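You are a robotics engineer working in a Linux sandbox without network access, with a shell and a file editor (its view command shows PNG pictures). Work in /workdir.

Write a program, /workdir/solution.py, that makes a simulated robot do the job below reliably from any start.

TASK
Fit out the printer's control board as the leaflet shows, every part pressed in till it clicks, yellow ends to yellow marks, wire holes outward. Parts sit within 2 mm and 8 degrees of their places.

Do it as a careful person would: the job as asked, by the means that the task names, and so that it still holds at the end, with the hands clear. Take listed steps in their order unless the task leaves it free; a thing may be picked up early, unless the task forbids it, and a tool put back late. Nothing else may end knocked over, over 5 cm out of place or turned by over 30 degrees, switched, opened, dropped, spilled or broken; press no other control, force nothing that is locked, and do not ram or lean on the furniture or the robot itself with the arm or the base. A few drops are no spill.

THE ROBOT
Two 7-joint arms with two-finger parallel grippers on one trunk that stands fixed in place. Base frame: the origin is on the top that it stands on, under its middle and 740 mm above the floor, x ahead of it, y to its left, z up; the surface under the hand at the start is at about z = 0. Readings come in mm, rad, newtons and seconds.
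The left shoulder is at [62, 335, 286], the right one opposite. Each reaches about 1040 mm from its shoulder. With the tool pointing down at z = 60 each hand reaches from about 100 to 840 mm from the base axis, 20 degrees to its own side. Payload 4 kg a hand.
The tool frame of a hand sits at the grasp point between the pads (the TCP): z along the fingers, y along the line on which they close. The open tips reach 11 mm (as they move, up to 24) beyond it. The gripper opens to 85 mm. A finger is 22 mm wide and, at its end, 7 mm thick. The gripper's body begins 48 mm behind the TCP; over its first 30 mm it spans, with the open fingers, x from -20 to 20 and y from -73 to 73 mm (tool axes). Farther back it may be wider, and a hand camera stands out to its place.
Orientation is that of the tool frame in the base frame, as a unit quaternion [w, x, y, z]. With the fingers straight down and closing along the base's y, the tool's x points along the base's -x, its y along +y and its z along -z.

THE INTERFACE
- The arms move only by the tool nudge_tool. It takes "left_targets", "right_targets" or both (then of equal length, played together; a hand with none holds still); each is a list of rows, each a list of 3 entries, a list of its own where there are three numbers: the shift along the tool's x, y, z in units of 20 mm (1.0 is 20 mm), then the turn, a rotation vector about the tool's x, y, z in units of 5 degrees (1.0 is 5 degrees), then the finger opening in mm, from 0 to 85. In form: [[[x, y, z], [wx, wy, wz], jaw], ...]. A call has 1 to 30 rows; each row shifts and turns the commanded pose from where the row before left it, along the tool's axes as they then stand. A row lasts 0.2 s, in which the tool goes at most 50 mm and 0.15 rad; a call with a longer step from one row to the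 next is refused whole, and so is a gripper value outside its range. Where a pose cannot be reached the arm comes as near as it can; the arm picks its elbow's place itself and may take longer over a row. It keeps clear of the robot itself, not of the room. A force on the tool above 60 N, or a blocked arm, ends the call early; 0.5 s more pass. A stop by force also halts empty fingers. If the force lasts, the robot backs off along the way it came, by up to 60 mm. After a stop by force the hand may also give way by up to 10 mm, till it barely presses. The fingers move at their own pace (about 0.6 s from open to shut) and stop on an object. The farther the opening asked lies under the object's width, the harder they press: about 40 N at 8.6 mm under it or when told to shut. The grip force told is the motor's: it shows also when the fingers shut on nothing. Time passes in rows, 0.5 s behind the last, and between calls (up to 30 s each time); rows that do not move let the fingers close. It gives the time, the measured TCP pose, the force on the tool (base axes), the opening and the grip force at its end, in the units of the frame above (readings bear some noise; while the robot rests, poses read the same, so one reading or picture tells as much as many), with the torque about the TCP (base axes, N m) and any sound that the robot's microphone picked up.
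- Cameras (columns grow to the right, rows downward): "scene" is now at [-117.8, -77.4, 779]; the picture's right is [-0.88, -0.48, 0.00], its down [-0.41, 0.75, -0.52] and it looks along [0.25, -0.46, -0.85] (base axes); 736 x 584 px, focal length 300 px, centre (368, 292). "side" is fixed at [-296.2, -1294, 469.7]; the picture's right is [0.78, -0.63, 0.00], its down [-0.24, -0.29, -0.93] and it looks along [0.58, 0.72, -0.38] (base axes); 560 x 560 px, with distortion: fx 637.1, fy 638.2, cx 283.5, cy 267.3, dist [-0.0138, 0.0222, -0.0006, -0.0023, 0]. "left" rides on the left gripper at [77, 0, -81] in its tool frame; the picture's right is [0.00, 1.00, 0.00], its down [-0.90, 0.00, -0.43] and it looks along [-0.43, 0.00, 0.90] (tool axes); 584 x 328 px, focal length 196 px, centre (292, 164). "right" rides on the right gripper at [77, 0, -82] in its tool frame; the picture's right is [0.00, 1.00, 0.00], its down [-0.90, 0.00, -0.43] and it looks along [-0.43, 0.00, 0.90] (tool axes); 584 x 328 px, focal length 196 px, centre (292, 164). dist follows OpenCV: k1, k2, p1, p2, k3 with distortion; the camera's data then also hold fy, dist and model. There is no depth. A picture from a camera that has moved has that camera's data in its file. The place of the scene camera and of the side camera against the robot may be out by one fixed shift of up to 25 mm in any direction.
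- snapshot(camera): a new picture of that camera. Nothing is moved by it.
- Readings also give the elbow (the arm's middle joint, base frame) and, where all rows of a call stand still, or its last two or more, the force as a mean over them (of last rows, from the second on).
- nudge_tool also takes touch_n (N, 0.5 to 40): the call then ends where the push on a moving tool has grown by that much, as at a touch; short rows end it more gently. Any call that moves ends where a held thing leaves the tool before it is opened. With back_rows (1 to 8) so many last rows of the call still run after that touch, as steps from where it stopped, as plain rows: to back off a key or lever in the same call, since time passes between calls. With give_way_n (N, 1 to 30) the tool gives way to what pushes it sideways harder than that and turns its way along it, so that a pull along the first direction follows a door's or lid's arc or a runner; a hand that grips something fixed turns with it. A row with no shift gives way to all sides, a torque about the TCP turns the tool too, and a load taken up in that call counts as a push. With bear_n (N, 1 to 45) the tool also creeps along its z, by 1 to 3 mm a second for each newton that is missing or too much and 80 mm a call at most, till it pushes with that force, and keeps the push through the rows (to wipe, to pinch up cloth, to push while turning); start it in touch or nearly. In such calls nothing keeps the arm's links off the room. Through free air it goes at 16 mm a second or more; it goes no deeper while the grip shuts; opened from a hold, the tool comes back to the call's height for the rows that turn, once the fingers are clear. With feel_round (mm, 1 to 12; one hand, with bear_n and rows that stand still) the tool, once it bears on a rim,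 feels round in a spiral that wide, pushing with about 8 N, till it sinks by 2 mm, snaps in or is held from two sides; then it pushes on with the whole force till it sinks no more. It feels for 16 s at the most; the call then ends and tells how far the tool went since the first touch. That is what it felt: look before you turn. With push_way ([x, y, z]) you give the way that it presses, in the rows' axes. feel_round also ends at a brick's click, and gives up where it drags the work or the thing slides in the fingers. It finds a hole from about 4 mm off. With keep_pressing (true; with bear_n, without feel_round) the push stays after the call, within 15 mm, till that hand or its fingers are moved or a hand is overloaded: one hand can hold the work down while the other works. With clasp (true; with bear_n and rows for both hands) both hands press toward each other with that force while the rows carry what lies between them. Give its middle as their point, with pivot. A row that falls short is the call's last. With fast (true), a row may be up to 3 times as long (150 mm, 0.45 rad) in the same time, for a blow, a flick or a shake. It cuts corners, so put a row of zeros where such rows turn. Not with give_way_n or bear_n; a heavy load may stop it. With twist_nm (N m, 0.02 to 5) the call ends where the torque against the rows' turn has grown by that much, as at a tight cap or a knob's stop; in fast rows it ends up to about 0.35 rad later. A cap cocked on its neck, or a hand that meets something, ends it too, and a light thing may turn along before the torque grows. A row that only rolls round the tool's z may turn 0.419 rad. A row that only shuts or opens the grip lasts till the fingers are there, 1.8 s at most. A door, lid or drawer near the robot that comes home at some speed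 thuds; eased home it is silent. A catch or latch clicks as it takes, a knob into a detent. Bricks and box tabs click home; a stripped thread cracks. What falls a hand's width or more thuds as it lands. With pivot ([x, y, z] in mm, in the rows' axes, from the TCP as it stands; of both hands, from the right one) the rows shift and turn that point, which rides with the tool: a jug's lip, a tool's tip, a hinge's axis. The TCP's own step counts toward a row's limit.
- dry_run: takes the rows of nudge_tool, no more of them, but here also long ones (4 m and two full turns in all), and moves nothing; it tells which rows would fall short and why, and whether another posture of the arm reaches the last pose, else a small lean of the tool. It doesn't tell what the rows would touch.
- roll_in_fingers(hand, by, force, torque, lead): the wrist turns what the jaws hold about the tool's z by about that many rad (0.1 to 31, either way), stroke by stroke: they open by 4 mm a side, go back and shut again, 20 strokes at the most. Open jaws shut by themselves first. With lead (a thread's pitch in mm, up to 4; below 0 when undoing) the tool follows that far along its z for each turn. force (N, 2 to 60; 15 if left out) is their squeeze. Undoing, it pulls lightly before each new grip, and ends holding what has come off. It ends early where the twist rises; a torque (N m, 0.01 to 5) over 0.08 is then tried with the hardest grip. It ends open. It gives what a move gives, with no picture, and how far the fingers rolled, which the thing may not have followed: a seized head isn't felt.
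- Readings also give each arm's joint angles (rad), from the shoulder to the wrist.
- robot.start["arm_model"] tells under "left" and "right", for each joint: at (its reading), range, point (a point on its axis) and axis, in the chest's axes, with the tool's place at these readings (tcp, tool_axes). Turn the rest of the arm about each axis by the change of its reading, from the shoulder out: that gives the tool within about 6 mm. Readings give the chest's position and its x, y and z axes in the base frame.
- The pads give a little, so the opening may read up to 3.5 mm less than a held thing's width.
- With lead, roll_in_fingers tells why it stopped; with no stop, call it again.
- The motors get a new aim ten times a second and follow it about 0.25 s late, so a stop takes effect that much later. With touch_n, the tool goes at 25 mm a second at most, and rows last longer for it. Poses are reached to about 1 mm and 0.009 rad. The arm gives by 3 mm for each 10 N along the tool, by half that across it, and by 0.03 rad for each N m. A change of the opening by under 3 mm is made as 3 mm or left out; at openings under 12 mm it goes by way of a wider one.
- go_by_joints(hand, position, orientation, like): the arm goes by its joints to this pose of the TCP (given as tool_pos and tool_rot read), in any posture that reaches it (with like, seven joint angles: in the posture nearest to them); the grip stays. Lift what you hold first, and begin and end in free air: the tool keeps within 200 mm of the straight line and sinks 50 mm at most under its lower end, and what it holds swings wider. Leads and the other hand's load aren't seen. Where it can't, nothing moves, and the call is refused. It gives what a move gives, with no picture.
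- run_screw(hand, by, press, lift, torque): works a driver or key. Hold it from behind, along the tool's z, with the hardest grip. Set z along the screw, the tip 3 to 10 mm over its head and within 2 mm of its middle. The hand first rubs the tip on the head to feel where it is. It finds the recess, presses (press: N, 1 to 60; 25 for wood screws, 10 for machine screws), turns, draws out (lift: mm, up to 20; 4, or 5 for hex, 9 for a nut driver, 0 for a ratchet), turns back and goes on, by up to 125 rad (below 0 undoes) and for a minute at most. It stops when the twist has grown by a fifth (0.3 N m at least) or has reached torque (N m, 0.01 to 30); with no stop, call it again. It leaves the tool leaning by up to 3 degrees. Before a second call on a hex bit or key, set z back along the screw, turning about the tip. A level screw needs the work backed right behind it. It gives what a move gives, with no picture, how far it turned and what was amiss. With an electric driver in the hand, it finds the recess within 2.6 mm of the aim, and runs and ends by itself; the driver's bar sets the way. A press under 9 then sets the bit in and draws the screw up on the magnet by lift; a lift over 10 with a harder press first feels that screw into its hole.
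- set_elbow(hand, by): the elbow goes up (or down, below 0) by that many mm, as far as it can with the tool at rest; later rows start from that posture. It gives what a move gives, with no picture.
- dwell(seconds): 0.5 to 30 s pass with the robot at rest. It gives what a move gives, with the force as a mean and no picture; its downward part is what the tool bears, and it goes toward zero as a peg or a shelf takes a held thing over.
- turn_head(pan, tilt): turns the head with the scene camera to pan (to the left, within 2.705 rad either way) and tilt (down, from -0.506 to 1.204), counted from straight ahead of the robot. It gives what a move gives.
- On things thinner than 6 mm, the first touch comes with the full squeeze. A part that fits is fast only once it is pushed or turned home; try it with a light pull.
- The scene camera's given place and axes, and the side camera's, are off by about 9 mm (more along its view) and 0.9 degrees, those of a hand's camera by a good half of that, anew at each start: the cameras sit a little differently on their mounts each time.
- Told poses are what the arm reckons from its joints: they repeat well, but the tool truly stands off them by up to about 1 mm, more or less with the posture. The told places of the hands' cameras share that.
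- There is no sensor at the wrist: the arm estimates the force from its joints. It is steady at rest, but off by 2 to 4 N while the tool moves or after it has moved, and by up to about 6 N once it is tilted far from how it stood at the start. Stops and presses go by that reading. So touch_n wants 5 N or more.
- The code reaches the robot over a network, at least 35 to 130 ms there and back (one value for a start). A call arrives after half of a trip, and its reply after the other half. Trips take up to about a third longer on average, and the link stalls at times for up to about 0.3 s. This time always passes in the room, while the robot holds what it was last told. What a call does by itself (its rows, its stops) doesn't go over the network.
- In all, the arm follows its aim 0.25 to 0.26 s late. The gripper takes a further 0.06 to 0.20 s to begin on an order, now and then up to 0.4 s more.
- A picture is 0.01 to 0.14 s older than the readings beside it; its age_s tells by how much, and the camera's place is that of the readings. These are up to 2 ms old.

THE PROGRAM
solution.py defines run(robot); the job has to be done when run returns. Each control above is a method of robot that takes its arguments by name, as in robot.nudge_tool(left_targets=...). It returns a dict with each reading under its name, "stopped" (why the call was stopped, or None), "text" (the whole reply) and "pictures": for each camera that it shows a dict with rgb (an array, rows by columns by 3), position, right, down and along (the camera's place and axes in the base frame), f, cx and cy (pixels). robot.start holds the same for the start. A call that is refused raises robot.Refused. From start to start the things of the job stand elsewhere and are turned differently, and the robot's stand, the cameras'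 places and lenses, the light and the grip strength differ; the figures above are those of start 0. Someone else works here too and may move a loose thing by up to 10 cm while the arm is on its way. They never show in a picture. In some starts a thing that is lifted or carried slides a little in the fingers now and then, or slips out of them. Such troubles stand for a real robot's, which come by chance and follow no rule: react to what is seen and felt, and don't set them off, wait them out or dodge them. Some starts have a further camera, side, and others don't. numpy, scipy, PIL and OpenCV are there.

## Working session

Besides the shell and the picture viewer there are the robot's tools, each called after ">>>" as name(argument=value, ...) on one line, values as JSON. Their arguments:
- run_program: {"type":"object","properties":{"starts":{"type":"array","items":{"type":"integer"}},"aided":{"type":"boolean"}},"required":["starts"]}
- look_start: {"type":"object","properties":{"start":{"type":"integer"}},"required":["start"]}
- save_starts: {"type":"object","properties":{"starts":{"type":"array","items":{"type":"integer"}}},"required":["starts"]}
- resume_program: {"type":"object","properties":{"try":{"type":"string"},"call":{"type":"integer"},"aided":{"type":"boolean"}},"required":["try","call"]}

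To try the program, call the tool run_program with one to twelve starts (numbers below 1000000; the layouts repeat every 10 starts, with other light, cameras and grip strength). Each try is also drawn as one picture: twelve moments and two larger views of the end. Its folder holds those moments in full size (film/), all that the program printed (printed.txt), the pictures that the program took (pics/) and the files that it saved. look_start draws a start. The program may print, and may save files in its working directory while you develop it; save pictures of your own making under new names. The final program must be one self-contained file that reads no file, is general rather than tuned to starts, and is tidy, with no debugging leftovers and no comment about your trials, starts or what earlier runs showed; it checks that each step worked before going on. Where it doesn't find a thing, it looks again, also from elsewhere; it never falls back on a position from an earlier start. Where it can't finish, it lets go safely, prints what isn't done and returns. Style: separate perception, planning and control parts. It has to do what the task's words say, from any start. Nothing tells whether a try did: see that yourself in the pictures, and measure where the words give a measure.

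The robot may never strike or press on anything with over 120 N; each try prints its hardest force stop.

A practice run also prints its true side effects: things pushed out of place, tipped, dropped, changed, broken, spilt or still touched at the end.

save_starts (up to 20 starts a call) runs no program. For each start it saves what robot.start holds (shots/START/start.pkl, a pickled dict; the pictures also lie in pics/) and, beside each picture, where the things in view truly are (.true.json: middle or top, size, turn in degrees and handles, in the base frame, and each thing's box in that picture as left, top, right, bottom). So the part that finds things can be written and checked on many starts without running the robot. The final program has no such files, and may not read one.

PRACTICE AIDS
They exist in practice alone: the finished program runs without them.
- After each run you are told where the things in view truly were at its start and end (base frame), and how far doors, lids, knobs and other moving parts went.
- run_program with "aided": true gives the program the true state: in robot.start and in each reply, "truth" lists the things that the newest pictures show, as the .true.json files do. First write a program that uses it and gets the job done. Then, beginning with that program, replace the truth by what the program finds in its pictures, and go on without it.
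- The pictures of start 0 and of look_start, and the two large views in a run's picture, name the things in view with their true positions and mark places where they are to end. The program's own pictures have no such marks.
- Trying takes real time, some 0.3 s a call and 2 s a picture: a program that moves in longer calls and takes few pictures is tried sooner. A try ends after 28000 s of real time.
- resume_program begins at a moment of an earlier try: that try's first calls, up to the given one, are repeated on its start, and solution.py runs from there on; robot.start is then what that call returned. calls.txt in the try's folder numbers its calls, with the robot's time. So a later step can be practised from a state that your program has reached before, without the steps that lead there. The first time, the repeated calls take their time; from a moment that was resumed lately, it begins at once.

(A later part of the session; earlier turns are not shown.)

```bash
cd /workdir; cat src/j_work.py
```

```text
# ======================================================================================
# Control: picking, laying down and pressing in
# ======================================================================================

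PROBE_FORCE, FEEL_FORCE, PRESS_FORCES = 15.0, 18.0, (34.0, 34.0, 40.0)


def clicked(reply):
    return 'snap' in str(reply.get('heard'))


class Handling:
    """Carries out one move of one part; here with a rough hold, after which the part has to be read anew."""

    def __init__(self, crew, scout, part, move):
        self.crew, self.scout, self.bench = crew, scout, crew.bench
        self.part, self.move, self.kind, self.handle = part, move, part.kind, move.grasp.handle
        self.arm = crew.arms[move.hand]
        self.picked_at = None

    def carry_out(self):
        try:
            self._reach()
            self._take()
            self._bring()
        except MISHAPS:
            if self.arm.load is not None:
                with contextlib.suppress(Dropped):
                    self._put_back()
            if self.part not in self.bench.parts:
                self.scout.lost_at += [self.picked_at[:3, 3], self.arm.tool[:3, 3]]
            raise

    def _go(self, tool):
        self.crew.go(self.arm.hand, tool)

    def _reach(self):
        """Brings the open fingers to just before the part."""
        if not self.scout.calibrate(self.arm.hand):
            raise Trouble(f'the {self.arm.hand} camera could not be brought over the board')
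        self.crew.park(other_hand(self.arm.hand))
        self.arm.open_to(self.handle.width + 2 * self.move.opening)
        self._go(hover_over(self.part.pose @ self.move.grasp.tool))

    def _get_round(self):
        tool = self.part.pose @ self.move.grasp.tool
        steps = ((3, 26), (2, 20), (1, 14), (0.5, 9), (0, 5), (0, 2), (0, 0))
        if self.arm.feel_along([shift(0, 0, up) @ tool @ shift(0, 0, -back) for up, back in steps], 11) > 3.5:
            self._let_go_where_it_lies('the fingers did not get round')

    def _take(self):
        self._get_round()
        self.arm.grip(0)
        if self.arm.gap < 3:
            self._let_go_where_it_lies('the fingers closed beside')
        self._lift(np.array([(*apply(inverse(self.arm.tool), self.part.centre), 18)]))

    def _lift(self, load):
        self.bench.parts.remove(self.part)
        self.arm.load, self.picked_at = load, self.arm.tool
        for way in way_up(self.part, self.bench.clutter()):
            self.arm.line(shift(way) @ self.arm.tool, 10)

    def _let_go_where_it_lies(self, why):
        self.arm.open_to(max(self.arm.gap, self.handle.width + 2 * self.move.opening))
        self.arm.draw_back(hover_over(self.arm.tool))
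        self.part.forget()
        raise Trouble(f'{why} the {self.part.name}')

    def _bring(self):
        self._lay_down(self.move.end @ inverse(self.move.start) @ self.picked_at, 0.0)

    def _lay_down(self, tool, floor):
        """Lowers the hand to about this pose, till the part rests at the floor's height, and lets go."""
        self._go(shift(0, 0, 25) @ tool)
        self._lower(tool)
        self.part.pose = tool @ inverse(self.picked_at) @ self.part.pose
        self.bench.parts.append(self.part)
        self._release(self.move.opening)
        self.part.forget()

    def _lower(self, tool):
        self.arm.feel_along([shift(0, 0, z) @ tool for z in (17, 13, 10, 7, 4.5, 2.5, 1, 0, -0.5)], 10)

    def _put_back(self):
        """Lays the part down where it was taken, or failing that right under the hand."""
        try:
            self._lay_down(self.picked_at, self.part.hull[:, 2].min())
        except NoWay:
            self.arm.let_go()
        self.part.forget()

    def _release(self, opening, about=None):
        """Opens the fingers and draws them back; if a pose is given, from evenly round a part that stands there."""
        arm = self.arm
        arm.open_to(max(12.0, self.handle.width + 2 * opening))
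        aside = 0 if about is None else apply(inverse(arm.tool) @ about, self.handle.middle)[1]
        if abs(aside) > 0.8:
            arm.line(arm.tool @ shift(0, np.clip(aside, -2.5, 2.5), 0))
        arm.draw_back(hover_over(arm.tool))


class FineHandling(Handling):
    """A move by one of the part's handles, in which its pose is kept track of: to a new rest, or into its seat."""

    held = None

    def _look(self):
        return self.crew.look(self.arm.hand)

    def _tool_for(self, at, height=0.0):
        """The tool pose that has the held part so high over a pose."""
        return shift(0, 0, height) @ at @ inverse(self.held)

    def _confirm(self, least):
        """Refines the lying part's pose from a new view."""
        reading = confirm(self.kind, self.part.pose, self._look(), self.bench.scenery(self.part))
        if reading.explained < least or not same_pose(self.kind, reading.pose, self.part.pose, 4, 10):
            return False
        self.part.pose = reading.pose
        return True

    def _take(self):
        arm, part = self.arm, self.part
        if not self._confirm(0.2):
            part.forget()
            raise Trouble(f'the {self.kind.name} no longer lies as it was seen')
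        self._get_round()
        self._confirm(0.2)
        tool = part.pose @ self.move.grasp.tool
        if apart(arm.tool, tool)[0] > 0.7 and not arm.readings['stopped']:
            arm.line(tool, 2, touch_n=10)
        self.held = self._squared(inverse(arm.tool) @ part.pose)
        arm.grip(self.handle.width)
        if not -3.6 < arm.gap - self.handle.width < 1.8:
            self._let_go_where_it_lies('the fingers did not close rightly on')
        self._lift(placed(self.kind.balls(), self.held))

    def _squared(self, held):
        """The part's pose in the tool once the pads have closed on its handle."""
        middle, axis = apply(held, self.handle.middle), held[:3, self.handle.axis]
        square = pose(Rotation.align_vectors([np.sign(axis[1]) * EY], [axis])[0].as_matrix())
        return shift(middle * (1, 0, 1)) @ square @ shift(-middle) @ held

    def _read_hold(self):
        """Looks how the part sits in the fingers; tells whether it was seen there."""
        reading = read_in_hand(self.kind, self.handle, self.held, self._look())
        if reading.explained > GOOD_READING:
            self.held, self.arm.load = reading.pose, placed(self.kind.balls(), reading.pose)
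        return reading.explained > GOOD_READING

    def _bring(self):
        if self.move.seat:
            self._insert()
        else:
            self._lay_down(self._tool_for(self.move.end), 0.0)

    def _lay_down(self, tool, floor):
        self._go(shift(0, 0, 25) @ tool)
        if not self.kind.pale:
            self._read_hold()
        self._lower(shift(0, 0, max(floor - apply(tool @ self.held, self.kind.hull)[:, 2].min(), -0.8)) @ tool)
        flat = resting(self.kind, self.arm.tool @ self.held, [0.0], 15)
        self.part.pose = self.arm.tool @ self.held if flat is None else flat
        self.bench.parts.append(self.part)
        self._release(self.move.opening)
        if flat is None or not self.part.sure or not self._confirm(GOOD_READING):
            self.part.forget()

    def _insert(self):
        arm = self.arm
        self._check_hold()
        goal = self._aim()
        free = arm.force
        home = self._press_home(goal, min(len(self.part.failures), 2))
        arm.ease(free)
        if not home:
            arm.draw_back(shift(0, 0, 32) @ arm.tool)
            raise Trouble(f'the {self.kind.name} did not click in')
        opening = release_opening(arm.tool, self.handle.width, self.bench.clutter())
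        self.part.pose, self.part.seat, self.part.checked = self.move.end, self.move.seat, False
        self.bench.parts.append(self.part)
        self._release(opening, goal)

    def _check_hold(self):
        """Shows the held part to the camera against plain ground, and makes sure that it can still be seated so."""
        arm, middle = self.arm, apply(self.held, self.kind.middle)
        poses = (tool for ground in self.bench.backdrops(self.kind) for tool in itertools.islice(
            showing_poses(self.crew.motion(arm.hand), arm.camera.mount, self._tool_for(self.move.end, 60), middle, ground), 0, 8, 4))
        for tool in poses:
            with contextlib.suppress(NoWay):
                self._go(tool)
                if self._read_hold():
                    break
        if not has_room(self._tool_for(self.move.end), self.handle.width, self.bench.clutter(), -1.0):
            raise Trouble(f'the {self.kind.name} has slid too far in the fingers')

    def _aim(self):
        """Brings the part to just over its seat, as the camera shows the board; gives the seat's pose."""
        arm, travel, board = self.arm, self.kind.travel, self.bench.board
        in_board, goal = inverse(board) @ self.move.end, self.move.end
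        self._go(self._tool_for(goal, travel + 24))
        for heights in ((19, 14, 10, 7), (5,)):
            view = self._look()
            view = without(view, Solids.of(self.kind.shape, view.tool @ self.held).corners(), 4)
            goal = locate_board(self.bench.board_shape(), board, view, np.array(self.move.seat.place)) @ in_board
            arm.feel_along([self._tool_for(goal, travel + z) for z in heights], 11)
        for z in (3.2, 1.5):
            if not arm.readings['stopped']:
                arm.line(self._tool_for(goal, travel + z), touch_n=11)
        return goal

    def _offset(self, goal):
        """How far the part is beside its seat, and how far its pins are in."""
        x, y, z = (inverse(goal) @ self.arm.tool @ self.held)[:3, 3]
        return np.hypot(x, y), self.kind.travel - z

    def _press_home(self, goal, attempt):
        """Presses lightly, feels for the holes if the pins stand on the rim, and presses hard only once they are in."""
        arm = self.arm
        if self._offset(goal)[1] < -3.5:
            return False
        if clicked(arm.press(PROBE_FORCE, 4)):
            return True
        aside, depth = self._offset(goal)
        if aside < 3 and -2.5 < depth < 1.7 and clicked(arm.press(FEEL_FORCE, 3, feel_round=2 + 0.5 * attempt)):
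            return True
        aside, depth = self._offset(goal)
        if aside > 1.9 + 0.5 * attempt or not 1.3 - 0.4 * attempt < depth < self.kind.travel + 3:
            return False
        return clicked(arm.press(PRESS_FORCES[attempt], max(self.kind.travel - depth, 1)))


# ======================================================================================
# The job
# ======================================================================================

class Job:
    """Fills the board's seats in the leaflet's order."""

    PATIENCE = 24

    def __init__(self, robot):
        self.bench = Bench(stepped_block(OPEN_ZONE[1] + 5, -2000, 2000))
        self.crew = Crew(robot, self.bench)
        self.scout = Scout(self.crew, self.bench, robot.start['pictures']['scene'])
        self.spent = dict.fromkeys(leaflet_seats(), 0)

    def work(self):
        self.scout.survey()
        shoulder = self.crew.arms[self.scout.main].chain.shoulder
        order = sorted(self.spent, key=lambda seat: (seat.step, abs(apply(self.bench.board, seat.place)[1] - shoulder[1])))
        self.spent = dict.fromkeys(order, 0)
        while seat := self._next_seat():
            self.spent[seat] += 1
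            try:
                self._next_move(seat)
            except MISHAPS as trouble:
                print(f'{seat.label}: {trouble}')
                self.spent[seat] += self.PATIENCE // 2 if isinstance(trouble, NotFound) else 2

    def _next_seat(self):
        """The first open seat, once the finished steps have been looked over; all of them if a part was heard to pop out."""
        popped, self.crew.sounds[:] = 'pop' in ''.join(self.crew.sounds), []
        for part in self.bench.seated():
            part.checked &= not popped
        while True:
            seat = next((seat for seat, spent in self.spent.items() if spent < self.PATIENCE and not self.bench.is_filled(seat)), None)
            due = [part for part in self.bench.seated() if not part.checked and (popped or not seat or part.seat.step != seat.step)]
            if not due:
                return seat
            self.scout.check_seats([part for part in due if part.seat.step == due[0].seat.step])

    def _planner(self, planner, part, *more):
        motions = {hand: self.crew.motion(hand, True) for hand in HANDS}
        costs = {hand: np.inf if hand in self.scout.blind else 1.2 * (hand != self.scout.main) + (not arm.camera.calibrated)
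                 for hand, arm in self.crew.arms.items()}
        return planner(self.bench, motions, costs, part, *more)

    def _next_move(self, seat):
        part, goal = self.scout.find(seat.kind), self.bench.board @ seat.pose
        if part.kind and same_pose(seat.kind, part.pose, goal, 1.2, 5):
            part.pose, part.seat, part.checked = goal, seat, False
            return
        part, move = self._choose_move(part, seat)
        try:
            (Handling if move.rough else FineHandling)(self.crew, self.scout, part, move).carry_out()
        except MISHAPS:
            part.failures.append(move)
            raise

    def _choose_move(self, part, seat):
        """The part's next move; if it offers no hold, that of a neighbour that may be in its way."""
        def gap(other):
            return other.solids().clearance(np.r_[part.centre, 0], 999)[()]
        neighbours = sorted((other for other in self.bench.loose() if other is not part and gap(other) < 110), key=gap)
        move = self._own_move(part, seat, False)
        for other in neighbours[:3]:
            if not move and not other.checked and other in self.bench.parts:
                self.scout.inspect(other)
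        move = move or part in self.bench.parts and self._own_move(part, seat, True)
        if move:
            return part, move
        for other in neighbours:
            if other.kind and other.checked and other in self.bench.parts:
                move = self._planner(MovePlanner, other, next(own for own in self.spent if own.kind is other.kind)).move_aside()
                if move:
                    return other, move
        part.forget()
        part.failures.append(None)
        raise Trouble(f'no grasp was found for the {seat.kind.name}')

    def _own_move(self, part, seat, or_rough):
        """A move by a handle; a rough one first where the part is hard to read or to take where it lies."""
        def fine():
            return self._planner(MovePlanner, part, seat).next_move() if part.kind is seat.kind else None

        def rough():
            return None if part.long else self._planner(ShiftPlanner, part).next_move()
        failed_here = sum(move is not None and apart(move.start, part.pose)[0] < 20 for move in part.failures)
        cramped = self.bench.clutter(part).clearance(np.r_[part.centre, 0])[()] < 25
        if not part.kind or failed_here % 3 == 2 or (cramped and not part.sure and not failed_here):
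            return rough() or fine()
        return fine() or (rough() if or_rough else None)

    def finish(self):
        """Takes both hands clear and tells what is left undone."""
        self.crew.parked.clear()
        for hand, arm in self.crew.arms.items():
            with contextlib.suppress(*MISHAPS):
                if arm.load is not None:
                    arm.let_go()
                self.crew.park(hand)
        undone = [f'{seat.label} ({seat.kind.name})' for seat in self.spent if not self.bench.is_filled(seat)]
        print('Not fitted: ' + ', '.join(undone) if undone else 'All parts are fitted.')


def run(robot):
    job = Job(robot)
    try:
        job.work()
    except MISHAPS as trouble:
        print(f'Stopped: {trouble}')
    finally:
        job.finish()
```

```bash
cd /workdir; cat src/h_control.py; cat dev/store.py dev/fv.py dev/vi.py
```

```text
# ======================================================================================
# Control: moving an arm
# ======================================================================================

class Trouble(Exception):
    """A step did not go as planned."""


class NoWay(Trouble):
    """An arm did not get to a pose."""


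class NotFound(Trouble):
    """A part was looked for in vain."""


class Dropped(Trouble):
    """A held part left the fingers."""


MISHAPS = (Trouble, ValueError, cv2.error)


class Arm:
    """One arm: its readings, its camera and its plain moves.

    Rows count from the commanded pose, round which the measured one scatters; `aim` is the estimate of it.
    """

    def __init__(self, robot, readings, sounds, hand):
        self.robot, self.readings, self.sounds, self.hand = robot, readings, sounds, hand
        self.chain = Chain(robot.start['arm_model'][hand], np.array(readings['chest position']))
        self.aim, self.jaw = self.tool, min(85.0, self.gap)
        self.load = self.held_gap = None
        self.camera = HandCamera(hand)
        self.reading_offsets = []

    def _reading(self, name):
        return np.array(self.readings[f'{self.hand}_{name}'], float)

    @property
    def tool(self):
        w, x, y, z = self._reading('tool_rot')
        return pose(Rotation.from_quat([x, y, z, w]).as_matrix(), self._reading('tool_pos'))

    @property
    def joints(self):
        return self._reading('joint angles')

    @property
    def gap(self):
        return float(self._reading('finger_gap'))

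    @property
    def force(self):
        return self._reading('wrist_force')

    def balls(self):
        """The whole arm as balls."""
        hand = hand_balls(self.gap)
        links = self.chain.link_balls(self.chain.forward(self.joints)[0])[0]
        return np.vstack([self.chain.column, links, placed(hand[hand[:, 3] > 7], self.tool)])

    def _call(self, control, **arguments):
        try:
            reply = getattr(self.robot, control)(**arguments)
        except self.robot.Refused as refusal:
            raise NoWay(f'{control} was refused: {refusal}') from None
        self.readings.update(reply)
        self.aim = self.tool
        self.sounds.append(str(reply.get('heard') or ''))
        if self.load is not None and self.gap < min(self.held_gap - 1.8, self.jaw + 2.5):
            self.load = None
            raise Dropped(f'the {self.hand} hand lost its part')
        return reply

    def run_rows(self, steps, **options):
        """Steps are poses, each relative to the one before."""
        rows = [[(v[:3] / 20).tolist(), (np.degrees(v[3:]) / 5).tolist(), float(self.jaw)] for v in map(untwist, steps)]
        aim = functools.reduce(np.matmul, steps, self.aim)
        reply = self._call('nudge_tool', **{f'{self.hand}_targets': rows}, **options)
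        if not reply['stopped'] and 'bear_n' not in options and max(apart(aim, self.tool)) < 1.6:
            self.aim = blend(aim, self.tool, 0.4)
        return reply

    def follow(self, tools, **options):
        """Goes through the poses, one row each."""
        for i in range(0, len(tools), 30):
            part = [self.aim, *tools[i:i + 30]]
            reply = self.run_rows([inverse(a) @ b for a, b in zip(part, part[1:])], **options)
            if reply['stopped']:
                break
        return reply

    def line(self, goal, step=45.0, **options):
        return self.follow(straight(self.tool, goal, step), **options)

    def feel_along(self, tools, force):
        """Goes through the poses up to a touch, which counts once it is felt twice. Gives the way that is left."""
        stopped = self.follow(tools, touch_n=force)['stopped']
        if stopped and apart(self.tool, tools[-1])[0] > 1.5:
            nearest = np.argmin([apart(self.tool, tool)[0] for tool in tools])
            self.line(blend(self.tool, tools[0], min(1, 2 / (apart(self.tool, tools[0])[0] + 0.1))))
            self.follow(tools[nearest:], touch_n=force)
        return apart(self.tool, tools[-1])[0]

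    def swing(self, postures):
        """Goes through the postures by the joints, in steps short enough to be taken straight."""
        for goal in postures:
            for q in self.chain.split(self.joints, goal):
                reply = self._go_by_joints(q)
                if reply['stopped'] or np.abs(self.joints - q).max() > 0.45 or apart(self.tool, self.chain.forward(q)[2][0])[0] > 25:
                    raise Trouble(f'the {self.hand} arm did not get to its posture: {reply["stopped"]}')

    def _go_by_joints(self, q):
        """Where the robot refuses this, the tool is led along the same way row by row."""
        tools = self.chain.forward(np.linspace(self.joints, q, 9)[1:])[2]
        x, y, z, w = Rotation.from_matrix(tools[-1, :3, :3]).as_quat().tolist()
        try:
            return self._call('go_by_joints', hand=self.hand, position=tools[-1, :3, 3].tolist(),
                              orientation=[w, x, y, z], like=q.tolist())
        except NoWay:
            return self.follow([tool for a, b in zip([self.tool, *tools], tools) for tool in straight(a, b)])

    def open_to(self, gap):
        self.jaw, self.load = float(np.clip(gap, 0, 85)), None
        for _ in range(2):
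            if abs(self.gap - self.jaw) > 1.5:
                self.run_rows([np.eye(4)] * 2)

    def grip(self, width):
        self.jaw = max(0.0, width - 10.0)
        self.run_rows([np.eye(4)] * 3)
        self.held_gap = self.gap

    def press(self, force, travel, **options):
        """Pushes down over about so many mm; the push is slanted against the way that the arm gives."""
        way = -unit(travel * EZ + self.chain.give(self.joints) @ EZ * max(force - self.force[2], 0))
        return self.run_rows([np.eye(4)] * 4, bear_n=force, push_way=(way @ self.tool[:3, :3]).tolist(), **options)

    def ease(self, free):
        """Takes back the push that a press has left. `free` is the force that is read in free air."""
        for _ in range(3):
            if np.linalg.norm(self.force - free) > 6:
                self.line(shift(0.85 * self.chain.give(self.joints) @ (self.force - free)) @ self.tool, 10)

    def draw_back(self, goal):
        """Goes slowly to a pose out of touch, also where the commanded pose lay off the measured one."""
        for _ in range(3):
            if apart(self.tool, goal)[0] > 3:
                self.line(goal, 8)

    def let_go(self):
        """Lowers what the hand holds till it touches down, and leaves it there."""
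        self.line(shift(0, 0, 12 - self.tool[2, 3]) @ self.tool, 6, touch_n=9)
        self.open_to(self.gap + 2 * PICK_OPENING)
        self.draw_back(hover_over(self.tool))

    def look(self, robot_balls):
        """A new picture; the camera's told pose is the finer reading of where the hand is."""
        picture = self.robot.snapshot(camera=self.hand)['pictures'][self.hand]
        left, _, right = np.linalg.svd(np.c_[picture['right'], picture['down'], picture['along']])
        tool = pose(left @ right, picture['position']) @ inverse(CAMERA_MOUNT)
        self.reading_offsets.append(self.tool[:3, 3] - tool[:3, 3])
        tool = shift(np.median(self.reading_offsets, axis=0)) @ tool
        return self.camera.view(picture, tool, self.gap, robot_balls)


def other_hand(hand):
    return HANDS[hand == HANDS[0]]


class Crew:
    """Both arms. One works while the other waits out on its own side."""

    def __init__(self, robot, bench):
        readings = dict(robot.start)
        self.bench, self.sounds = bench, []
        self.arms = {hand: Arm(robot, readings, self.sounds, hand) for hand in HANDS}
        self.parked = set()

    def motion(self, hand, foreseen=False):
        """The planner for one arm; if `foreseen`, with the other arm taken to be out of the way."""
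        arm, other = self.arms[hand], self.arms[other_hand(hand)]
        balls = other.chain.column if foreseen and other.hand not in self.parked else other.balls()
        return Motion(arm.chain, self.bench.furniture, self.bench.clutter(), np.vstack([balls, HEAD_POST]), arm.gap, arm.load)

    def look(self, hand):
        return self.arms[hand].look(np.vstack([self.arms[hand].chain.column, self.arms[other_hand(hand)].balls(), HEAD_POST]))

    def go(self, hand, goal):
        self.park(other_hand(hand))
        self.parked.discard(hand)
        self._travel(hand, goal)

    def park(self, hand):
        if hand in self.parked:
            return
        arm = self.arms[hand]
        side = np.sign(arm.chain.shoulder[1])
        poses = [shift(170, side * 740, 380) @ tool_pointing(azimuth, 0) for azimuth in range(0, 360, 90)]
        motion = self.motion(hand)
        for goal in sorted(poses, key=lambda at: apart(at, arm.tool)[1] / 90 + motion.awkwardness(at))[:3]:
            with contextlib.suppress(NoWay):
                self._travel(hand, goal)
                break
        self.parked.add(hand)

    def _travel(self, hand, goal):
        arm, trouble = self.arms[hand], None
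        for _ in range(3):
            legs = self.motion(hand).plan(arm.tool, arm.joints, goal)
            if legs is None:
                break
            try:
                for how, way in legs:
                    if how == 'swing':
                        arm.swing(way)
                    elif max(apart(arm.tool, way)) > 0.5 and arm.line(way)['stopped']:
                        raise Trouble(f'the {hand} arm was stopped: {arm.readings["stopped"]}')
            except Dropped:
                raise
            except Trouble as stop:
                trouble = stop
            if max(apart(arm.tool, goal)) < 3:
                return
        raise NoWay(f'the {hand} hand found no way to {goal[:3, 3].round()}' + (f' ({trouble})' if trouble else ''))
import pickle,weakref,io,os
_RGB={}
def _named():
    N={}
    for k in KINDS:
        N[id(k)]=('kind',k.name);N[id(k.shape)]=('shape',k.name);N[id(k.body)]=('body',k.name)
        for i,h in enumerate(k.handles): N[id(h)]=('handle',k.name,i)
    return N
class _P(pickle.Pickler):
    N=_named()
    def persistent_id(s,o):
        if id(o) in s.N: return s.N[id(o)]
        if isinstance(o,View):
            e=_RGB.get(id(o.rgb))
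            if e and e[1]() is o.rgb:
                return ('view',e[0],o.camera,o.blur,np.packbits(o.free>0))
        if isinstance(o,(Part,Bench,Seat,Move,Grasp,Solids,Blob,Reading,Motion,Chain,TopMap)): 
            return None
    def reducer_override(s,o):
        if isinstance(o,type) and o.__name__ in globals() and globals()[o.__name__] is o and o.__name__ not in('Rotation',): return (eval,('__import__("load").'+o.__name__,))
        return NotImplemented
def dump(name,o):
    with open(name,'wb') as f: _P(f).dump(o)
def getview(d,n):
    m=pickle.load(open(f'{d}/v{n:03d}.pkl','rb'));g=m.pop('grey');tr=m.pop('truth');tag=m.pop('tag')
    m['rgb']=np.float32(cv2.imdecode(m['rgb'],1))/np.float32(g);m['free']=np.unpackbits(m['free'])[:328*584].reshape(328,584).astype('f')
    v=View(**m);v.n=n;v.truth=tr;v.tag=tag;return v
def undump(name):
    d=os.path.dirname(name);K={k.name:k for k in KINDS}
    class U(pickle.Unpickler):
        def persistent_load(s,p):
            if p[0]=='view':
                v=getview(d,p[1]);v.camera,v.blur=p[2:4];v.free=np.unpackbits(p[4])[:328*584].reshape(328,584).astype('f');return v
            k=K[p[1]];return k if p[0]=='kind' else k.handles[p[2]] if p[0]=='handle' else getattr(k,p[0])
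    return U(open(name,'rb')).load()
# fv.py 19.22:249,-288,33:FROMVIEW[:n]  -> crops of the nearest views of a point
from load import *
import sys
rows=[];N=8
for s in sys.argv[1:]:
    r,p,a=s.split(':')[:3];p=np.array(p.split(','),float);V=[]
    for f in sorted(glob.glob(rundir(r)+'/v*.pkl')):
        i=int(os.path.basename(f)[1:-4])
        if i<int(a): continue
        d=pickle.load(open(f,'rb'));q=apply(inverse(d['camera']),p)
        if q[2]>20 and abs(q[0]/q[2])<1.3 and -0.75<q[1]/q[2]<0.3: V.append((np.linalg.norm(q),i))
    row=[];print(r,len(V),'views')
    for dist,i in sorted(V)[:2*N:2]:
        v=getview(rundir(r),i);u,w=v.project(p).astype(int);h=int(60*196/dist*1.3);im=np.pad(pic(v),((h,h),(h,h),(0,0)))[w:w+2*h,u:u+2*h]
        im=cv2.resize(im,(230,230),interpolation=cv2.INTER_CUBIC);cv2.putText(im,f'{r} {i} {dist:.0f}',(3,14),0,.45,(0,255,255),1);cv2.circle(im,(115,115),32,(0,0,255),1);row.append(im)
    rows+=row+[np.zeros((230,230,3),'u1')]*(N-len(row))
tile(rows,'m.png',N)
# vi.py run[.start] idx,idx,... cols scale [x0 y0 x1 y1]
from load import *
import sys
run,idx,cols,sc=sys.argv[1:5];c=list(map(int,sys.argv[5:9]));ims=[]
for i in idx.split(','):
    v=getview(rundir(run),int(i));im=pic(v)
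    if c: im=im[c[1]:c[3],c[0]:c[2]]
    im=cv2.resize(im,None,fx=float(sc),fy=float(sc),interpolation=cv2.INTER_CUBIC);cv2.putText(im,f'{i} {v.tag[:14]}',(3,14),0,.45,(0,255,255),1);ims.append(im)
tile(ims,'m.png',int(cols))
```

```bash
cd /workdir; cat src/f_plan.py src/g_views.py
```

```text
# ======================================================================================
# Planning: the arms, the room they move in, and ways through it
# ======================================================================================

HANDS = ('left', 'right')
PAD_WIDTH, PAD_LENGTH, PAD_THICK = 22.0, 37.5, 7.0
CLUTTER_TOP = 62.0
HEAD_POST = np.array([(0, 0, 20, 58)] + [(x, 0, 88, 40) for x in (-90, -60, -30, 0, 25, 48)]
                     + [(0, 0, z, 27) for z in range(115, 800, 30)], float)


def finger_balls(gap):
    """The fingers with their links as balls (x, y, z, radius) in the tool frame."""
    y, z = gap / 2, tip_reach(gap)
    across = np.linspace(-11, 11, 7)
    balls = [(x, y + dy, z, 0) for x in across for dy in (0.8, PAD_THICK)]
    balls += [(x, y + dy, z - back, 0) for x in (-11, 11) for dy in (0.8, PAD_THICK) for back in (5, 10, 16, 23, 30, 37)]
    for side in (-1, 1):
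        balls += [(5 * side, y + 7, z - 24, 6), (6 * side, y + 11, z - 34, 7), (12 * side, y + 7.5, z - 46, 8),
                  (9 * side, y + 25, z - 51, 8), (9 * side, 52 + y / 4, -62, 11), (9 * side, 50, -85, 14)]
    return np.vstack([balls, np.array(balls) * (1, -1, 1, 1)])


def hand_balls(gap):
    body = [(0, y, -69, 22) for y in (-24, 0, 24)] + [(0, 0, z, 43) for z in (-112, -145)]
    body += [(x, y, z, 13) for x, z in ((88, -84), (68, -95)) for y in (-11, 11)] + [(48, 0, -112, 16)]
    body += [(x, y, z, 11) for x, z in ((-41, -88), (-51, -112)) for y in (-12, 12)]
    body += [(52, y, -166, 22) for y in (-26, 0, 26)] + [(0, 0, z, 45) for z in (-185, -225, -265, -309)]
    return np.vstack([finger_balls(gap), body])


def placed(balls, at):
    """Balls carried by one pose or by a stack of poses."""
    centres = balls[:, :3] @ np.swapaxes(at[..., :3, :3], -1, -2) + at[..., None, :3, 3]
    return np.concatenate([centres, np.broadcast_to(balls[:, 3:], centres.shape[:-1] + (1,))], -1)


class Solids:
    """Turned boxes, for asking how far balls keep clear of them."""

    def __init__(self, items=()):
        self.items = list(items)
        self.to_box = np.array([inverse(at) for at, _ in self.items], np.float32).reshape(-1, 4, 4)
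        self.half = np.array([half for _, half in self.items], np.float32).reshape(-1, 3)

    def __add__(self, other):
        return Solids(self.items + other.items)

    @staticmethod
    def block(low, high, at=np.eye(4)):
        low, high = np.asarray(low, float), np.asarray(high, float)
        return Solids([(at @ shift((low + high) / 2), (high - low) / 2)])

    @staticmethod
    def of(shape, at):
        return Solids((at @ shift((low + high) / 2), (high - low) / 2)
                      for low, high in zip(shape.low, shape.high) if min(high - low) > 0.8)

    def corners(self):
        return np.array([apply(at, (2 * CORNER_BITS - 1) * half) for at, half in self.items]).reshape(-1, 8, 3)

    def near(self, point, distance):
        if not self.items:
            return self
        return Solids(itertools.compress(self.items, self._distances(np.array([point]), slice(None))[0] < distance))

    def _distances(self, points, which):
        to_box = self.to_box[which]
        local = (points.astype(np.float32) @ to_box[:, :3, :3].reshape(-1, 3).T).reshape(len(points), -1, 3)
        out = np.abs(local + to_box[:, :3, 3]) - self.half[which]
        x, y, z = np.moveaxis(out, -1, 0)
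        inside = np.minimum(np.maximum(np.maximum(x, y), z), 0)
        return np.sqrt(np.maximum(x, 0) ** 2 + np.maximum(y, 0) ** 2 + np.maximum(z, 0) ** 2) + inside

    def clearance(self, balls, enough=40.0):
        """For each ball the gap to the nearest box, up to `enough`."""
        flat = balls.reshape(-1, 4)
        out = np.full(len(flat), enough)
        if self.items and len(flat):
            middle = (flat[:, :3].min(0) + flat[:, :3].max(0)) / 2
            span = (np.linalg.norm(flat[:, :3] - middle, axis=1) + flat[:, 3]).max()
            near = self._distances(middle[None], slice(None))[0] < span + enough
            for i in range(0, len(flat) if near.any() else 0, 4000):
                part = flat[i:i + 4000]
                out[i:i + 4000] = np.minimum(self._distances(part[:, :3], near).min(1) - part[:, 3], enough)
        return out.reshape(balls.shape[:-1])


def ball_gaps(a, b):
    """Least gap between the sets of balls a[..., n, 4] and b[..., m, 4]."""
    d = a[..., :, None, :3] - b[..., None, :, :3]
    return (np.sqrt((d * d).sum(-1)) - a[..., :, None, 3] - b[..., None, :, 3]).min((-1, -2))


class Chain:
    """Kinematics of one arm, from the robot's own model of it."""

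    SWIVELS = np.radians([-70, -50, -32, -15, 0, 15, 32, 50, 70])

    def __init__(self, model, chest):
        points = np.vstack([model['point'], model['tcp']]).astype(float)
        axes, tool = np.array(model['axis'], float), np.array(model['tool_axes']).T
        for i, angle in enumerate(model['at']):
            rot = Rotation.from_rotvec(-unit(axes[i]) * angle).as_matrix()
            points[i + 1:] = (points[i + 1:] - points[i]) @ rot.T + points[i]
            axes[i + 1:], tool = axes[i + 1:] @ rot.T, rot @ tool
        self.points, self.axes, self.tool = points + chest, np.round(axes), np.round(tool)
        self.limits = np.array(model['range'])
        self.shoulder = np.r_[self.points[0, :2], self.points[1, 2]]
        self.upper, self.fore, self.wrist = np.diff(self.points[1::2, 2])
        self.column = np.array([(*self.shoulder[:2], z, 47) for z in range(0, 150, 21)]
                               + [(*self.shoulder[:2], z, 58) for z in (185, 235, 286)], float)
        self._cross = [np.cross(np.eye(3), axis) for axis in self.axes]

    def forward(self, q):
        """Joint points, joint axes and tool poses for a stack of postures."""
        q = np.atleast_2d(q)
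        rot, points, axes = np.tile(np.eye(3), (len(q), 1, 1)), [np.tile(self.points[0], (len(q), 1))], []
        for i, k in enumerate(self._cross):
            axes.append(rot @ self.axes[i])
            rot = rot @ (np.eye(3) + np.sin(q[:, i, None, None]) * k + (1 - np.cos(q[:, i, None, None])) * (k @ k))
            points.append(points[-1] + rot @ (self.points[i + 1] - self.points[i]))
        tools = np.tile(np.eye(4), (len(q), 1, 1))
        tools[:, :3, :3], tools[:, :3, 3] = rot @ self.tool, points[-1]
        return np.stack(points, 1), np.stack(axes, 1), tools

    def refine(self, q, goal, rounds=3):
        """Nearby postures that reach the goal, and which of them do."""
        q = np.atleast_2d(q)
        for i in range(rounds + 1):
            points, axes, tools = self.forward(q)
            spin = goal[..., :3, :3] @ np.swapaxes(tools[:, :3, :3], 1, 2)
            miss = np.c_[(goal[..., :3, 3] - points[:, 7]) / 300, Rotation.from_matrix(spin).as_rotvec()]
            if i < rounds:
                j = np.concatenate([np.cross(axes, points[:, 7:] - points[:, :7]) / 300, axes], 2)
                q = q + (j @ np.linalg.solve(np.swapaxes(j, 1, 2) @ j + 1e-4 * np.eye(6), miss[..., None]))[..., 0]
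        return q, np.abs(miss).max(1) < 0.004

    def give(self, q):
        """The matrix that takes a force on the tool to how far the springy joints let it move."""
        points, axes, _ = self.forward(q)
        levers = np.cross(axes[0, :6], points[0, 7] - points[0, :6])
        return 0.45e-6 * levers.T @ levers + 0.05 * np.eye(3)

    def slack(self, q):
        """Distance of each posture from the nearest joint limit, or from a stretched elbow."""
        return np.minimum(np.minimum(q - self.limits[:, 0], self.limits[:, 1] - q).min(-1), q[..., 3] - 0.2)

    def wrist_slack(self, tools):
        """How far the wrist stays inside its range of distances from the shoulder."""
        d = np.linalg.norm(tools[..., :3, 3] - self.wrist * tools[..., :3, 2] - self.shoulder, axis=-1)
        return np.minimum(d - 264, self.upper + self.fore - 12 - d)

    def in_range(self, points):
        return np.abs(np.linalg.norm(points[:, :2] - self.shoulder[:2], axis=1) - 410) < 290

    def postures(self, goal):
        """Elbow-up postures for a tool pose."""
        if self.wrist_slack(goal) < 0:
            return np.zeros((0, 7))
        line = goal[:3, 3] - self.wrist * goal[:3, 2] - self.shoulder
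        d, n = np.linalg.norm(line), unit(line)
        up = unit(EZ - n[2] * n)
        along = (self.upper ** 2 - self.fore ** 2 + d * d) / (2 * d)
        elbow = along * n + np.sqrt(self.upper ** 2 - along ** 2) * (
            np.cos(self.SWIVELS)[:, None] * up + np.sin(self.SWIVELS)[:, None] * np.cross(n, up))
        upper, fore = elbow / self.upper, (line - elbow) / self.fore
        hinge = np.cross(upper, fore)
        hinge /= np.linalg.norm(hinge, axis=1, keepdims=True)
        shoulder, forearm = (np.stack([np.cross(hinge, z), hinge, z], 2) for z in (upper, fore))
        wrist = np.swapaxes(forearm, 1, 2) @ goal[:3, :3] @ self.tool.T

        def zyz(m, s):
            return np.c_[np.arctan2(s * m[:, 1, 2], s * m[:, 0, 2]), s * np.arccos(np.clip(m[:, 2, 2], -1, 1)),
                         np.arctan2(s * m[:, 2, 1], -s * m[:, 2, 0])]
        bend = np.arccos((upper * fore).sum(1))
        q = np.vstack([np.c_[zyz(shoulder, a), bend, zyz(wrist, b)] for a in (1, -1) for b in (1, -1)])
        q = q * self.axes.sum(1)
        q = q[(self.slack(q) > 0) & (np.abs(q[:, 2]) < 2.0)]
        if len(q):
            q, reached = self.refine(q, goal)
            q = q[reached & (self.slack(q) > 0.05)]
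        return q

    def split(self, start, goal):
        """Postures on the straight way in joint space, between which the tool strays little."""
        q = np.linspace(start, goal, 9)
        at = self.forward(q)[0][:, 7]
        stray = np.linalg.norm(at - np.linspace(at[0], at[-1], 9), axis=1).max()
        if stray < 110 and at[:, 2].min() > at[[0, -1], 2].min() - 25 and np.abs(goal - start).max() < 2.6:
            return [goal]
        via = max(q[[4, 3, 5]], key=lambda posture: min(self.bend(posture), 0.2))
        return self.split(start, via) + self.split(via, goal)

    @staticmethod
    def bend(q):
        """How far shoulder and wrist are from straight, where a pose no longer tells the posture."""
        return np.minimum(np.abs(q[..., 1]), np.abs(q[..., 5]))

    def link_balls(self, points):
        """Upper arm and forearm as balls, for a stack of joint points."""
        balls = [np.c_[points[:, a] + s * (points[:, b] - points[:, a]), np.full(len(points), r)]
                 for a, b, s, r in [(1, 3, s, 54) for s in (.25, .42, .6, .8)] + [(1, 3, 1, 66)]
                 + [(3, 5, s, 50) for s in (.2, .4, .6, .8)] + [(3, 5, 1, 58)]]
        return np.stack(balls, 1)


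class Motion:
    """Ways for one arm past the furniture, the things on the bench, the robot's body and the other arm."""

    random = np.random.default_rng(0)
    BEHIND = Solids.block((-900, -5, 0), (-40, 5, 1500)) + Solids.block((-900, -1500, 0), (-420, 1500, 1500))
    HIGHEST_TOOL = 720

    def __init__(self, chain, furniture, clutter, other_arm, gap, load=None):
        self.chain, self.furniture, self.clutter, self.other = chain, furniture + self.BEHIND, clutter, other_arm
        hand = hand_balls(gap)
        tips = np.array([(x, s * (gap / 2 + 3.5), tip_reach(gap) - back, 8)
                         for x in (-6, 6) for s in (-1, 1) for back in (4, 16, 30)])
        self.hand = np.vstack([hand[hand[:, 3] > 7], tips] + ([] if load is None else [load]))

    def arm_room(self, q):
        """Least gap of the upper arm and forearm to anything."""
        points, _, tools = self.chain.forward(q)
        links = self.chain.link_balls(points)
        hand = placed(self.hand[self.hand[:, 2] > -250], tools)
        return np.min([self.furniture.clearance(links).min(1), (links[..., 2] - links[..., 3]).min(1) - 50,
                       ball_gaps(links, self.other), ball_gaps(links[:, 6:], self.chain.column),
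                       ball_gaps(hand, links[:, :3])], axis=0)

    def hand_room(self, tools, low=False):
        """Least gap of the hand; unless it works `low`, it has to stay above all that lies on the bench."""
        hand = placed(self.hand, np.asarray(tools))
        height = (hand[..., 2] - hand[..., 3]).min(1)
        below = np.minimum(height, self.clutter.clearance(hand).min(1)) if low else height - CLUTTER_TOP
        return np.min([self.furniture.clearance(hand).min(1), ball_gaps(hand, self.other),
                       ball_gaps(hand, self.chain.column), below], axis=0)

    def room(self, q):
        tools = self.chain.forward(q)[2]
        return np.min([self.arm_room(q), self.hand_room(tools), self.HIGHEST_TOOL - tools[:, 2, 3]], axis=0)

    def _rated(self, goal, margin):
        """The postures that reach a pose with room to spare, and how awkward each is."""
        q = self.chain.postures(goal)
        room = self.arm_room(q) if len(q) else np.zeros(0)
        q, room = q[room > margin], room[room > margin]
        return q, (1 - room / 40 + 10 * np.maximum(0, 0.3 - self.chain.slack(q)) + 3 * np.maximum(0, 0.3 - self.chain.bend(q))
                   + 3 * np.maximum(0, np.abs(q[:, 4]) - 1.7))

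    def awkwardness(self, goal, margin=10):
        """Of the best posture for a pose; infinite if there is none."""
        return self._rated(goal, margin)[1].min(initial=np.inf)

    def ranked(self, goal, q_now):
        """Postures for a pose, the best first."""
        q, cost = self._rated(goal, 10)
        if not len(q):
            return q
        return q[np.argsort(cost + np.abs(q - q_now) @ (0.25, 0.25, 0.25, 0.25, 0.25, 0.25, 0.06) - self.chain.forward(q)[0][:, 3, 2] / 80)]

    def follow(self, q, tools):
        """The posture at the end of a list of tool poses, or None where the arm can't keep up."""
        out, least = [q], min(0.03, self.chain.slack(q) - 0.03)
        for tool in tools:
            q, reached = self.chain.refine(q, tool)
            if not reached[0] or self.chain.slack(q)[0] < least or np.abs(q[0] - out[-1]).max() > 0.6:
                return None
            out.append(q[0])
        return out[-1] if self.arm_room(np.array(out[1:])).min() > 3 else None

    def line_free(self, a, b, margin=10):
        """Whether the hand can go straight from a to b, never much nearer to things than at its ends."""
        tools = np.array([a] + straight(a, b, 8))
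        room = self.hand_room(tools, low=True)
        away = 2.5 * np.arange(len(tools))
        need = np.minimum(margin, np.minimum(room[0] - 1.5 + away, room[-1] - 1.5 + away[::-1]))
        return bool((room >= need).all())

    def way_out(self, tool, q):
        """A pose above the clutter that the hand reaches in a straight line, with its posture."""
        if self.hand_room([tool])[0] > 18:
            return tool, q
        ways = [EZ, unit(EZ - tool[:3, 2]), -tool[:3, 2]]
        ways += [unit(EZ + slope * turn(EZ, a)[:3, 0]) for slope in (0.5, 1.5) for a in range(0, 360, 45)]
        lengths = np.arange(10, 190, 10)
        for need in (22, 12):
            for way in ways:
                ends = np.array([shift(way * length) @ tool for length in lengths])
                free = ends[self.hand_room(ends) > need]
                if len(free) and self.line_free(tool, free[0]):
                    end = self.follow(q, straight(tool, free[0]))
                    if end is not None:
                        return free[0], end
        return None

    def plan(self, tool, q, goal):
        """Legs from here to the goal: ('line', pose) or ('swing', postures). None if there is no way."""
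        mm, degrees = apart(tool, goal)
        if mm < 280 and degrees < 50 and self.line_free(tool, goal):
            end = self.follow(q, straight(tool, goal))
            if end is not None and (self.chain.slack(end) > 0.15 or mm + degrees < 40):
                return [('line', goal)]
        leave = self.way_out(tool, q)
        for posture in self.ranked(goal, q)[:6] if leave else ():
            arrive = self.way_out(goal, posture)
            route = arrive and self.route(leave[1], arrive[1])
            if route:
                return [('line', leave[0])] * (leave[0] is not tool) + [('swing', route), ('line', goal)]
        return None

    def _open(self, a, b, needs):
        """Whether the straight way between two postures is free; less room is asked near its given ends."""
        q = np.linspace(a, b, int(np.abs(b - a).max() / 0.06) + 2)
        need = np.min([room + 60 * np.abs(q - end).max(1) for end, room in needs] + [np.full(len(q), 25)], axis=0)
        return bool((self.room(q[::4]) >= need[::4]).all() and (self.room(q) >= need).all())

    def _detours(self, start, goal):
        """Postures to try on the way: first with the hand farther out and higher, then ever wider at random."""
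        for out, share in itertools.product((1, 2, 3, 4), (0.5, 0.05, 0.95)):
            q = start + share * (goal - start)
            yield q - np.array([0, 0.1, 0, 0.15, 0, 0, 0]) * out
            yield q - np.array([0.2 * np.sign(q[0]), 0.05, 0.25 * q[2], 0.15, 0, 0, 0]) * out
        for spread in np.linspace(0.15, 1.3, 150):
            yield start + self.random.uniform(0, 1) * (goal - start) + self.random.normal(0, spread, 7)

    def route(self, start, goal):
        """Postures from start to goal with free straight ways between them, or None."""
        needs = [(q, min(room, 25) - 8) for q, room in zip((start, goal), self.room(np.array([start, goal])))]
        if self._open(start, goal, needs):
            return [goal]
        trees = [[[start]], [[goal]]]
        for q in self._detours(start, goal):
            q = np.clip(q, self.chain.limits[:, 0] + 0.1, self.chain.limits[:, 1] - 0.1)
            if self.chain.slack(q) < 0.05 or self.chain.bend(q) < 0.12 or self.room(q)[0] < 28:
                continue
            links = []
            for tree in trees:
                nearest = sorted(tree, key=lambda branch: np.abs(branch[-1] - q).sum())[:2]
                parent = next((branch for branch in nearest if self._open(branch[-1], q, needs)), None)
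                if parent:
                    tree.append(parent + [q])
                    links.append(parent)
            if len(links) == 2:
                return self._shortened(links[0] + [q] + links[1][::-1], needs)[1:]
        return None

    def _shortened(self, route, needs):
        for i in range(len(route) - 2, 0, -1):
            if self._open(route[i - 1], route[i + 1], needs):
                del route[i]
        return route


# ======================================================================================
# Planning: where to look from
# ======================================================================================

NEAR_RAYS = ((0, -0.3), (-0.7, -0.2), (0.7, -0.2), (0, -0.58), (0, 0.3))
WIDE_RAYS = ((0, -0.35),)


class Vantages:
    """Tool poses from which a hand's camera sees a point along one of its rays, from `depth` or farther."""

    TURNS = np.array([tool_pointing(azimuth, lean) for azimuth in range(0, 360, 30) for lean in (-45, -25.5, 0, 20)])

    def __init__(self, motion, mount, blockers, target, depth, rays):
        self.motion, self.taken = motion, []
        cameras, hand = self.TURNS @ mount, placed(motion.hand, self.TURNS)
        hangs = cameras[:, 2, 3] - (hand[..., 2] - hand[..., 3]).min(1)
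        tools, ways, depths = [], [], []
        for ray, lowest in itertools.product(rays, (40, 85, 150)):
            way = cameras[:, :3, :3] @ np.r_[ray, 1]
            far = np.maximum(depth + lowest - 40, (lowest + hangs - target[2]) / np.maximum(-way[:, 2], 0.1))
            tools.append(self.TURNS.copy())
            tools[-1][:, :3, 3] = target - far[:, None] * way - cameras[:, :3, 3]
            ways.append(way)
            depths.append(far)
        tools, ways, depths = np.concatenate(tools), np.concatenate(ways), np.concatenate(depths)
        lengths = np.linalg.norm(ways, axis=1)
        sights, lengths = ways / lengths[:, None], lengths * depths
        keep = (sights[:, 2] < -0.6) & (motion.chain.wrist_slack(tools) > 8)
        self.tools, self.sights, lengths, depths = tools[keep], sights[keep], lengths[keep], depths[keep]
        self.costs = depths / 50
        if keep.any():
            room = motion.hand_room(self.tools, low=True)
            along = np.geomspace(16, lengths, 12).T[..., None]
            line = np.concatenate([target - along * self.sights[:, None], np.zeros_like(along)], -1)
            robot = ball_gaps(line, np.vstack([motion.chain.column, motion.other]))
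            hidden = np.clip(1 - blockers.clearance(line).min(1) / 7, 0, 2) + 3 * np.clip(1 - robot / 15, 0, 2)
            self.costs += np.where(room > 12, 2 * np.maximum(1 - room / 30, 0), np.inf) + 1.5 * hidden

    def next(self, tool, by_turn=False, facing=None):
        """The next pose: near the present one, and unlike those taken in its line of sight or else in its turn.

        With `facing`, a line of sight along that axis is preferred.
        """
        if not len(self.tools):
            return None

        def degrees_from(other):
            return np.degrees(np.arccos(np.clip(((self.tools[:, :3, :3] * other[:3, :3]).sum((1, 2)) - 1) / 2, -1, 1)))
        turns, mm = degrees_from(tool), np.linalg.norm(self.tools[:, :3, 3] - tool[:3, 3], axis=1)
        costs = self.costs + turns / 120 + mm / 800
        if facing is not None:
            costs -= 6 * np.minimum(np.abs(self.sights @ facing), 0.7)
        if self.taken and by_turn:
            costs -= 6 * np.minimum(np.min([degrees_from(self.tools[i]) for i in self.taken], axis=0) / 80, 1)
        elif self.taken:
            angles = np.degrees(np.arccos(np.clip(self.sights @ self.sights[self.taken].T, -1, 1))).min(1)
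            costs += 0.7 * (turns > 45) - 4 * np.minimum(angles / 45, 1)
        least, best = np.inf, None
        for i in np.argsort(costs)[:120]:
            if costs[i] >= least - 0.2:
                break
            cost = costs[i] + self.motion.awkwardness(self.tools[i])
            least, best = min((least, best), (cost, i), key=lambda choice: choice[0])
            self.costs[i] += np.inf if np.isinf(cost) else 0
        if best is None:
            return None
        self.costs[best] = np.inf
        self.taken.append(best)
        return self.tools[best]


def showing_poses(motion, mount, tool, middle, backdrop):
    """Tool poses like the given one from which the camera has a backdrop behind the middle of a held part."""
    sight = tool[:3, :3] @ unit(middle - mount[:3, 3])
    spots, edges = backdrop
    spots = np.c_[spots, np.zeros(len(spots))]
    room = np.minimum(edges.clearance(spots + (0, 0, 8, 0), 70), ball_gaps(spots[:, None], np.vstack([motion.chain.column, motion.other])))
    tools, costs = [], []
    for steep, yaw in itertools.product((58, 35), (0, -35, 35)):
        more = max(0, np.degrees(np.arccos(-sight[2])) - steep)
        turned = turn(EZ, yaw) @ turn(unit(np.cross(sight, -EZ) + 1e-9), more) @ pose(tool[:3, :3])
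        ray = turned[:3, :3] @ unit(middle - mount[:3, 3])
        tools.append(np.tile(turned, (len(spots), 1, 1)))
        tools[-1][:, :3, 3] = spots[:, :3] + ray * (100 - spots[:, 2:3]) / ray[2] - apply(turned, middle)
        costs.append(np.linalg.norm(tools[-1][:, :3, 3] - tool[:3, 3], axis=1) / 120 + (70 - room) / 10 + (more + abs(yaw)) / 40)
    tools = np.concatenate(tools)[np.argsort(np.concatenate(costs))[:400]]
    return (at for at in tools[motion.hand_room(tools) > 12] if motion.awkwardness(at) < 1.5)


def overhead_poses(motion, mount, tool, x, y, height):
    """Tool poses whose camera looks straight down on a strip across the bench, the handiest first."""
    tools = []
    for side, ahead, up in itertools.product((-1, 1), (0, 40, 80, -40), (0, 50)):
        turned = tool_pointing(90 * side, -25.5)
        at = shift(np.array([x + ahead, y - side * height / 3, height + up]) - apply(turned, mount[:3, 3])) @ turned
        tools.append((abs(ahead) / 40 + up / 40 + apart(tool, at)[1] / 120, at))
    return (at for _, at in sorted(tools, key=lambda t: t[0])
            if motion.hand_room([at])[0] > 20 and motion.awkwardness(at, 20) < 2)
```

```bash
cd /workdir; ls runs | tail -12; d=$(ls -d runs/019_start24); ls $d | grep -v '^[vd][0-9]' ; sed -n 200,206p $d/calls.txt | cut -c1-330; grep -n "lost its part" runs/019_*/log.txt | wc -l; cat dev/t_route.py; sed -n 1,12p dev/lg
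```

```text
018_start18
018_start19
019_start20
019_start21
019_start22
019_start23
019_start24
019_start25
019_start26
019_start27
019_start28
019_start29
calls.txt
film
film.png
log.txt
pics
printed.txt
solution.py
200 422.3 s nudge_tool
201 427.1 s go_by_joints
202 432.0 s go_by_joints
203 432.9 s nudge_tool
204 434.8 s nudge_tool
205 435.6 s nudge_tool
206 436.9 s nudge_tool
23
from load import *
import sys,pickle,time
np.set_printoptions(precision=2,suppress=True,linewidth=200)
tot=[]
for s in map(int,sys.argv[1].split(',')):
    d=rundir(f'17.{s}');S=pickle.load(open(f'/workdir/shots/{s}/start.pkl','rb'))
    bench,motions=undump(sorted(glob.glob(d+'/d*_plan.pkl'))[0])[:2]
    bench.parts=[]
    ch={h:Chain(S['arm_model'][h],np.array(S['chest position'])) for h in HANDS}
    if not tot: print(ch['right'].limits.T,ch['right'].axes.sum(1))
    q={h:np.array(S[h+'_joint angles']) for h in HANDS};at={h:ch[h].forward(q[h])[2][0] for h in HANDS}
    for f in sorted(glob.glob(d+'/v*.pkl'))[:int(sys.argv[2])]:
        v=pickle.load(open(f,'rb'));h=v['hand']
        if not v['tag'].startswith(('_views','_overhead')) and not (v['tag'].startswith(('_pick','_aim','_lay')) and max(apart(at[h],v['tool']))>60): continue
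        m=Motion(ch[h],bench.furniture,bench.clutter(),np.vstack([ch['left' if h=='right' else 'right'].column,HEAD_POST]),v['gap'])
        t=time.time();legs=m.plan(at[h],q[h],v['tool']);t=time.time()-t
        if legs is None: tot.append((np.nan,0,0,0,0,t));print(s,f[-8:-4],h,v['tag'],'none',v['tool'][:3,3],v['tool'][:3,2],len(m.ranked(v['tool'],q[h])));continue
        Q=[q[h]];n=0;q0=q[h]
        for how,way in legs:
            if how=='swing':
                for g in way: n+=len(ch[h].split(Q[-1],g));Q+=list(np.linspace(Q[-1],g,12)[1:])
            else:
                e=m.follow(Q[-1],straight(ch[h].forward(Q[-1])[2][0],way));Q.append(e if e is not None else ch[h].refine(Q[-1],way,6)[0][0])
        P=ch[h].forward(np.array(Q))[0][:,7];q[h]=Q[-1];at[h]=v['tool'];L=np.linalg.norm(np.diff(P,axis=0),axis=1).sum()
        tot.append((L,P[:,2].max(),P[:,0].min(),n,np.abs(np.diff(Q,axis=0)).max(1).sum(),t))
        if len(sys.argv)>3 and (P[:,2].max()>750 or P[:,0].min()<-220): print(s,f[-8:-4],h,v['tag'][:8],np.array(tot[-1][:4]).round(),q0,'->',q[h])
T=np.array(tot);ok=np.isfinite(T[:,0]);print('n',len(T),'none',(~ok).sum(),'len',T[ok,0].mean(),'z>750',(T[:,1]>750).sum(),'x<-220',(T[:,2]<-220).sum(),'pieces',T[ok,3].mean(),'rad',T[ok,4].mean(),'time',T[:,5].mean())
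#!/bin/bash
# lg 18.10 from to
r=${1%.*};s=${1#*.}
sed -n "$2,$3p" /workdir/runs/$(printf %03d $r)_start$s/log.txt | grep -v " swing<\|_views<_any\|open_to<\| park<" | sed -e 's/  */ /g' -e 's/\[ /[/g' -e 's/ \]/]/g' -e "s/{'touch_n': \([0-9]*\)}/t\1/" -e 's/stopped in row [0-9]* ([a-z]* hand)/STOP/' -e 's/: the force on the tool changed by.*}//' -e 's/<carry_out//' -e 's/np.float[0-9]*//g' | cut -c1-${W:-210}
```

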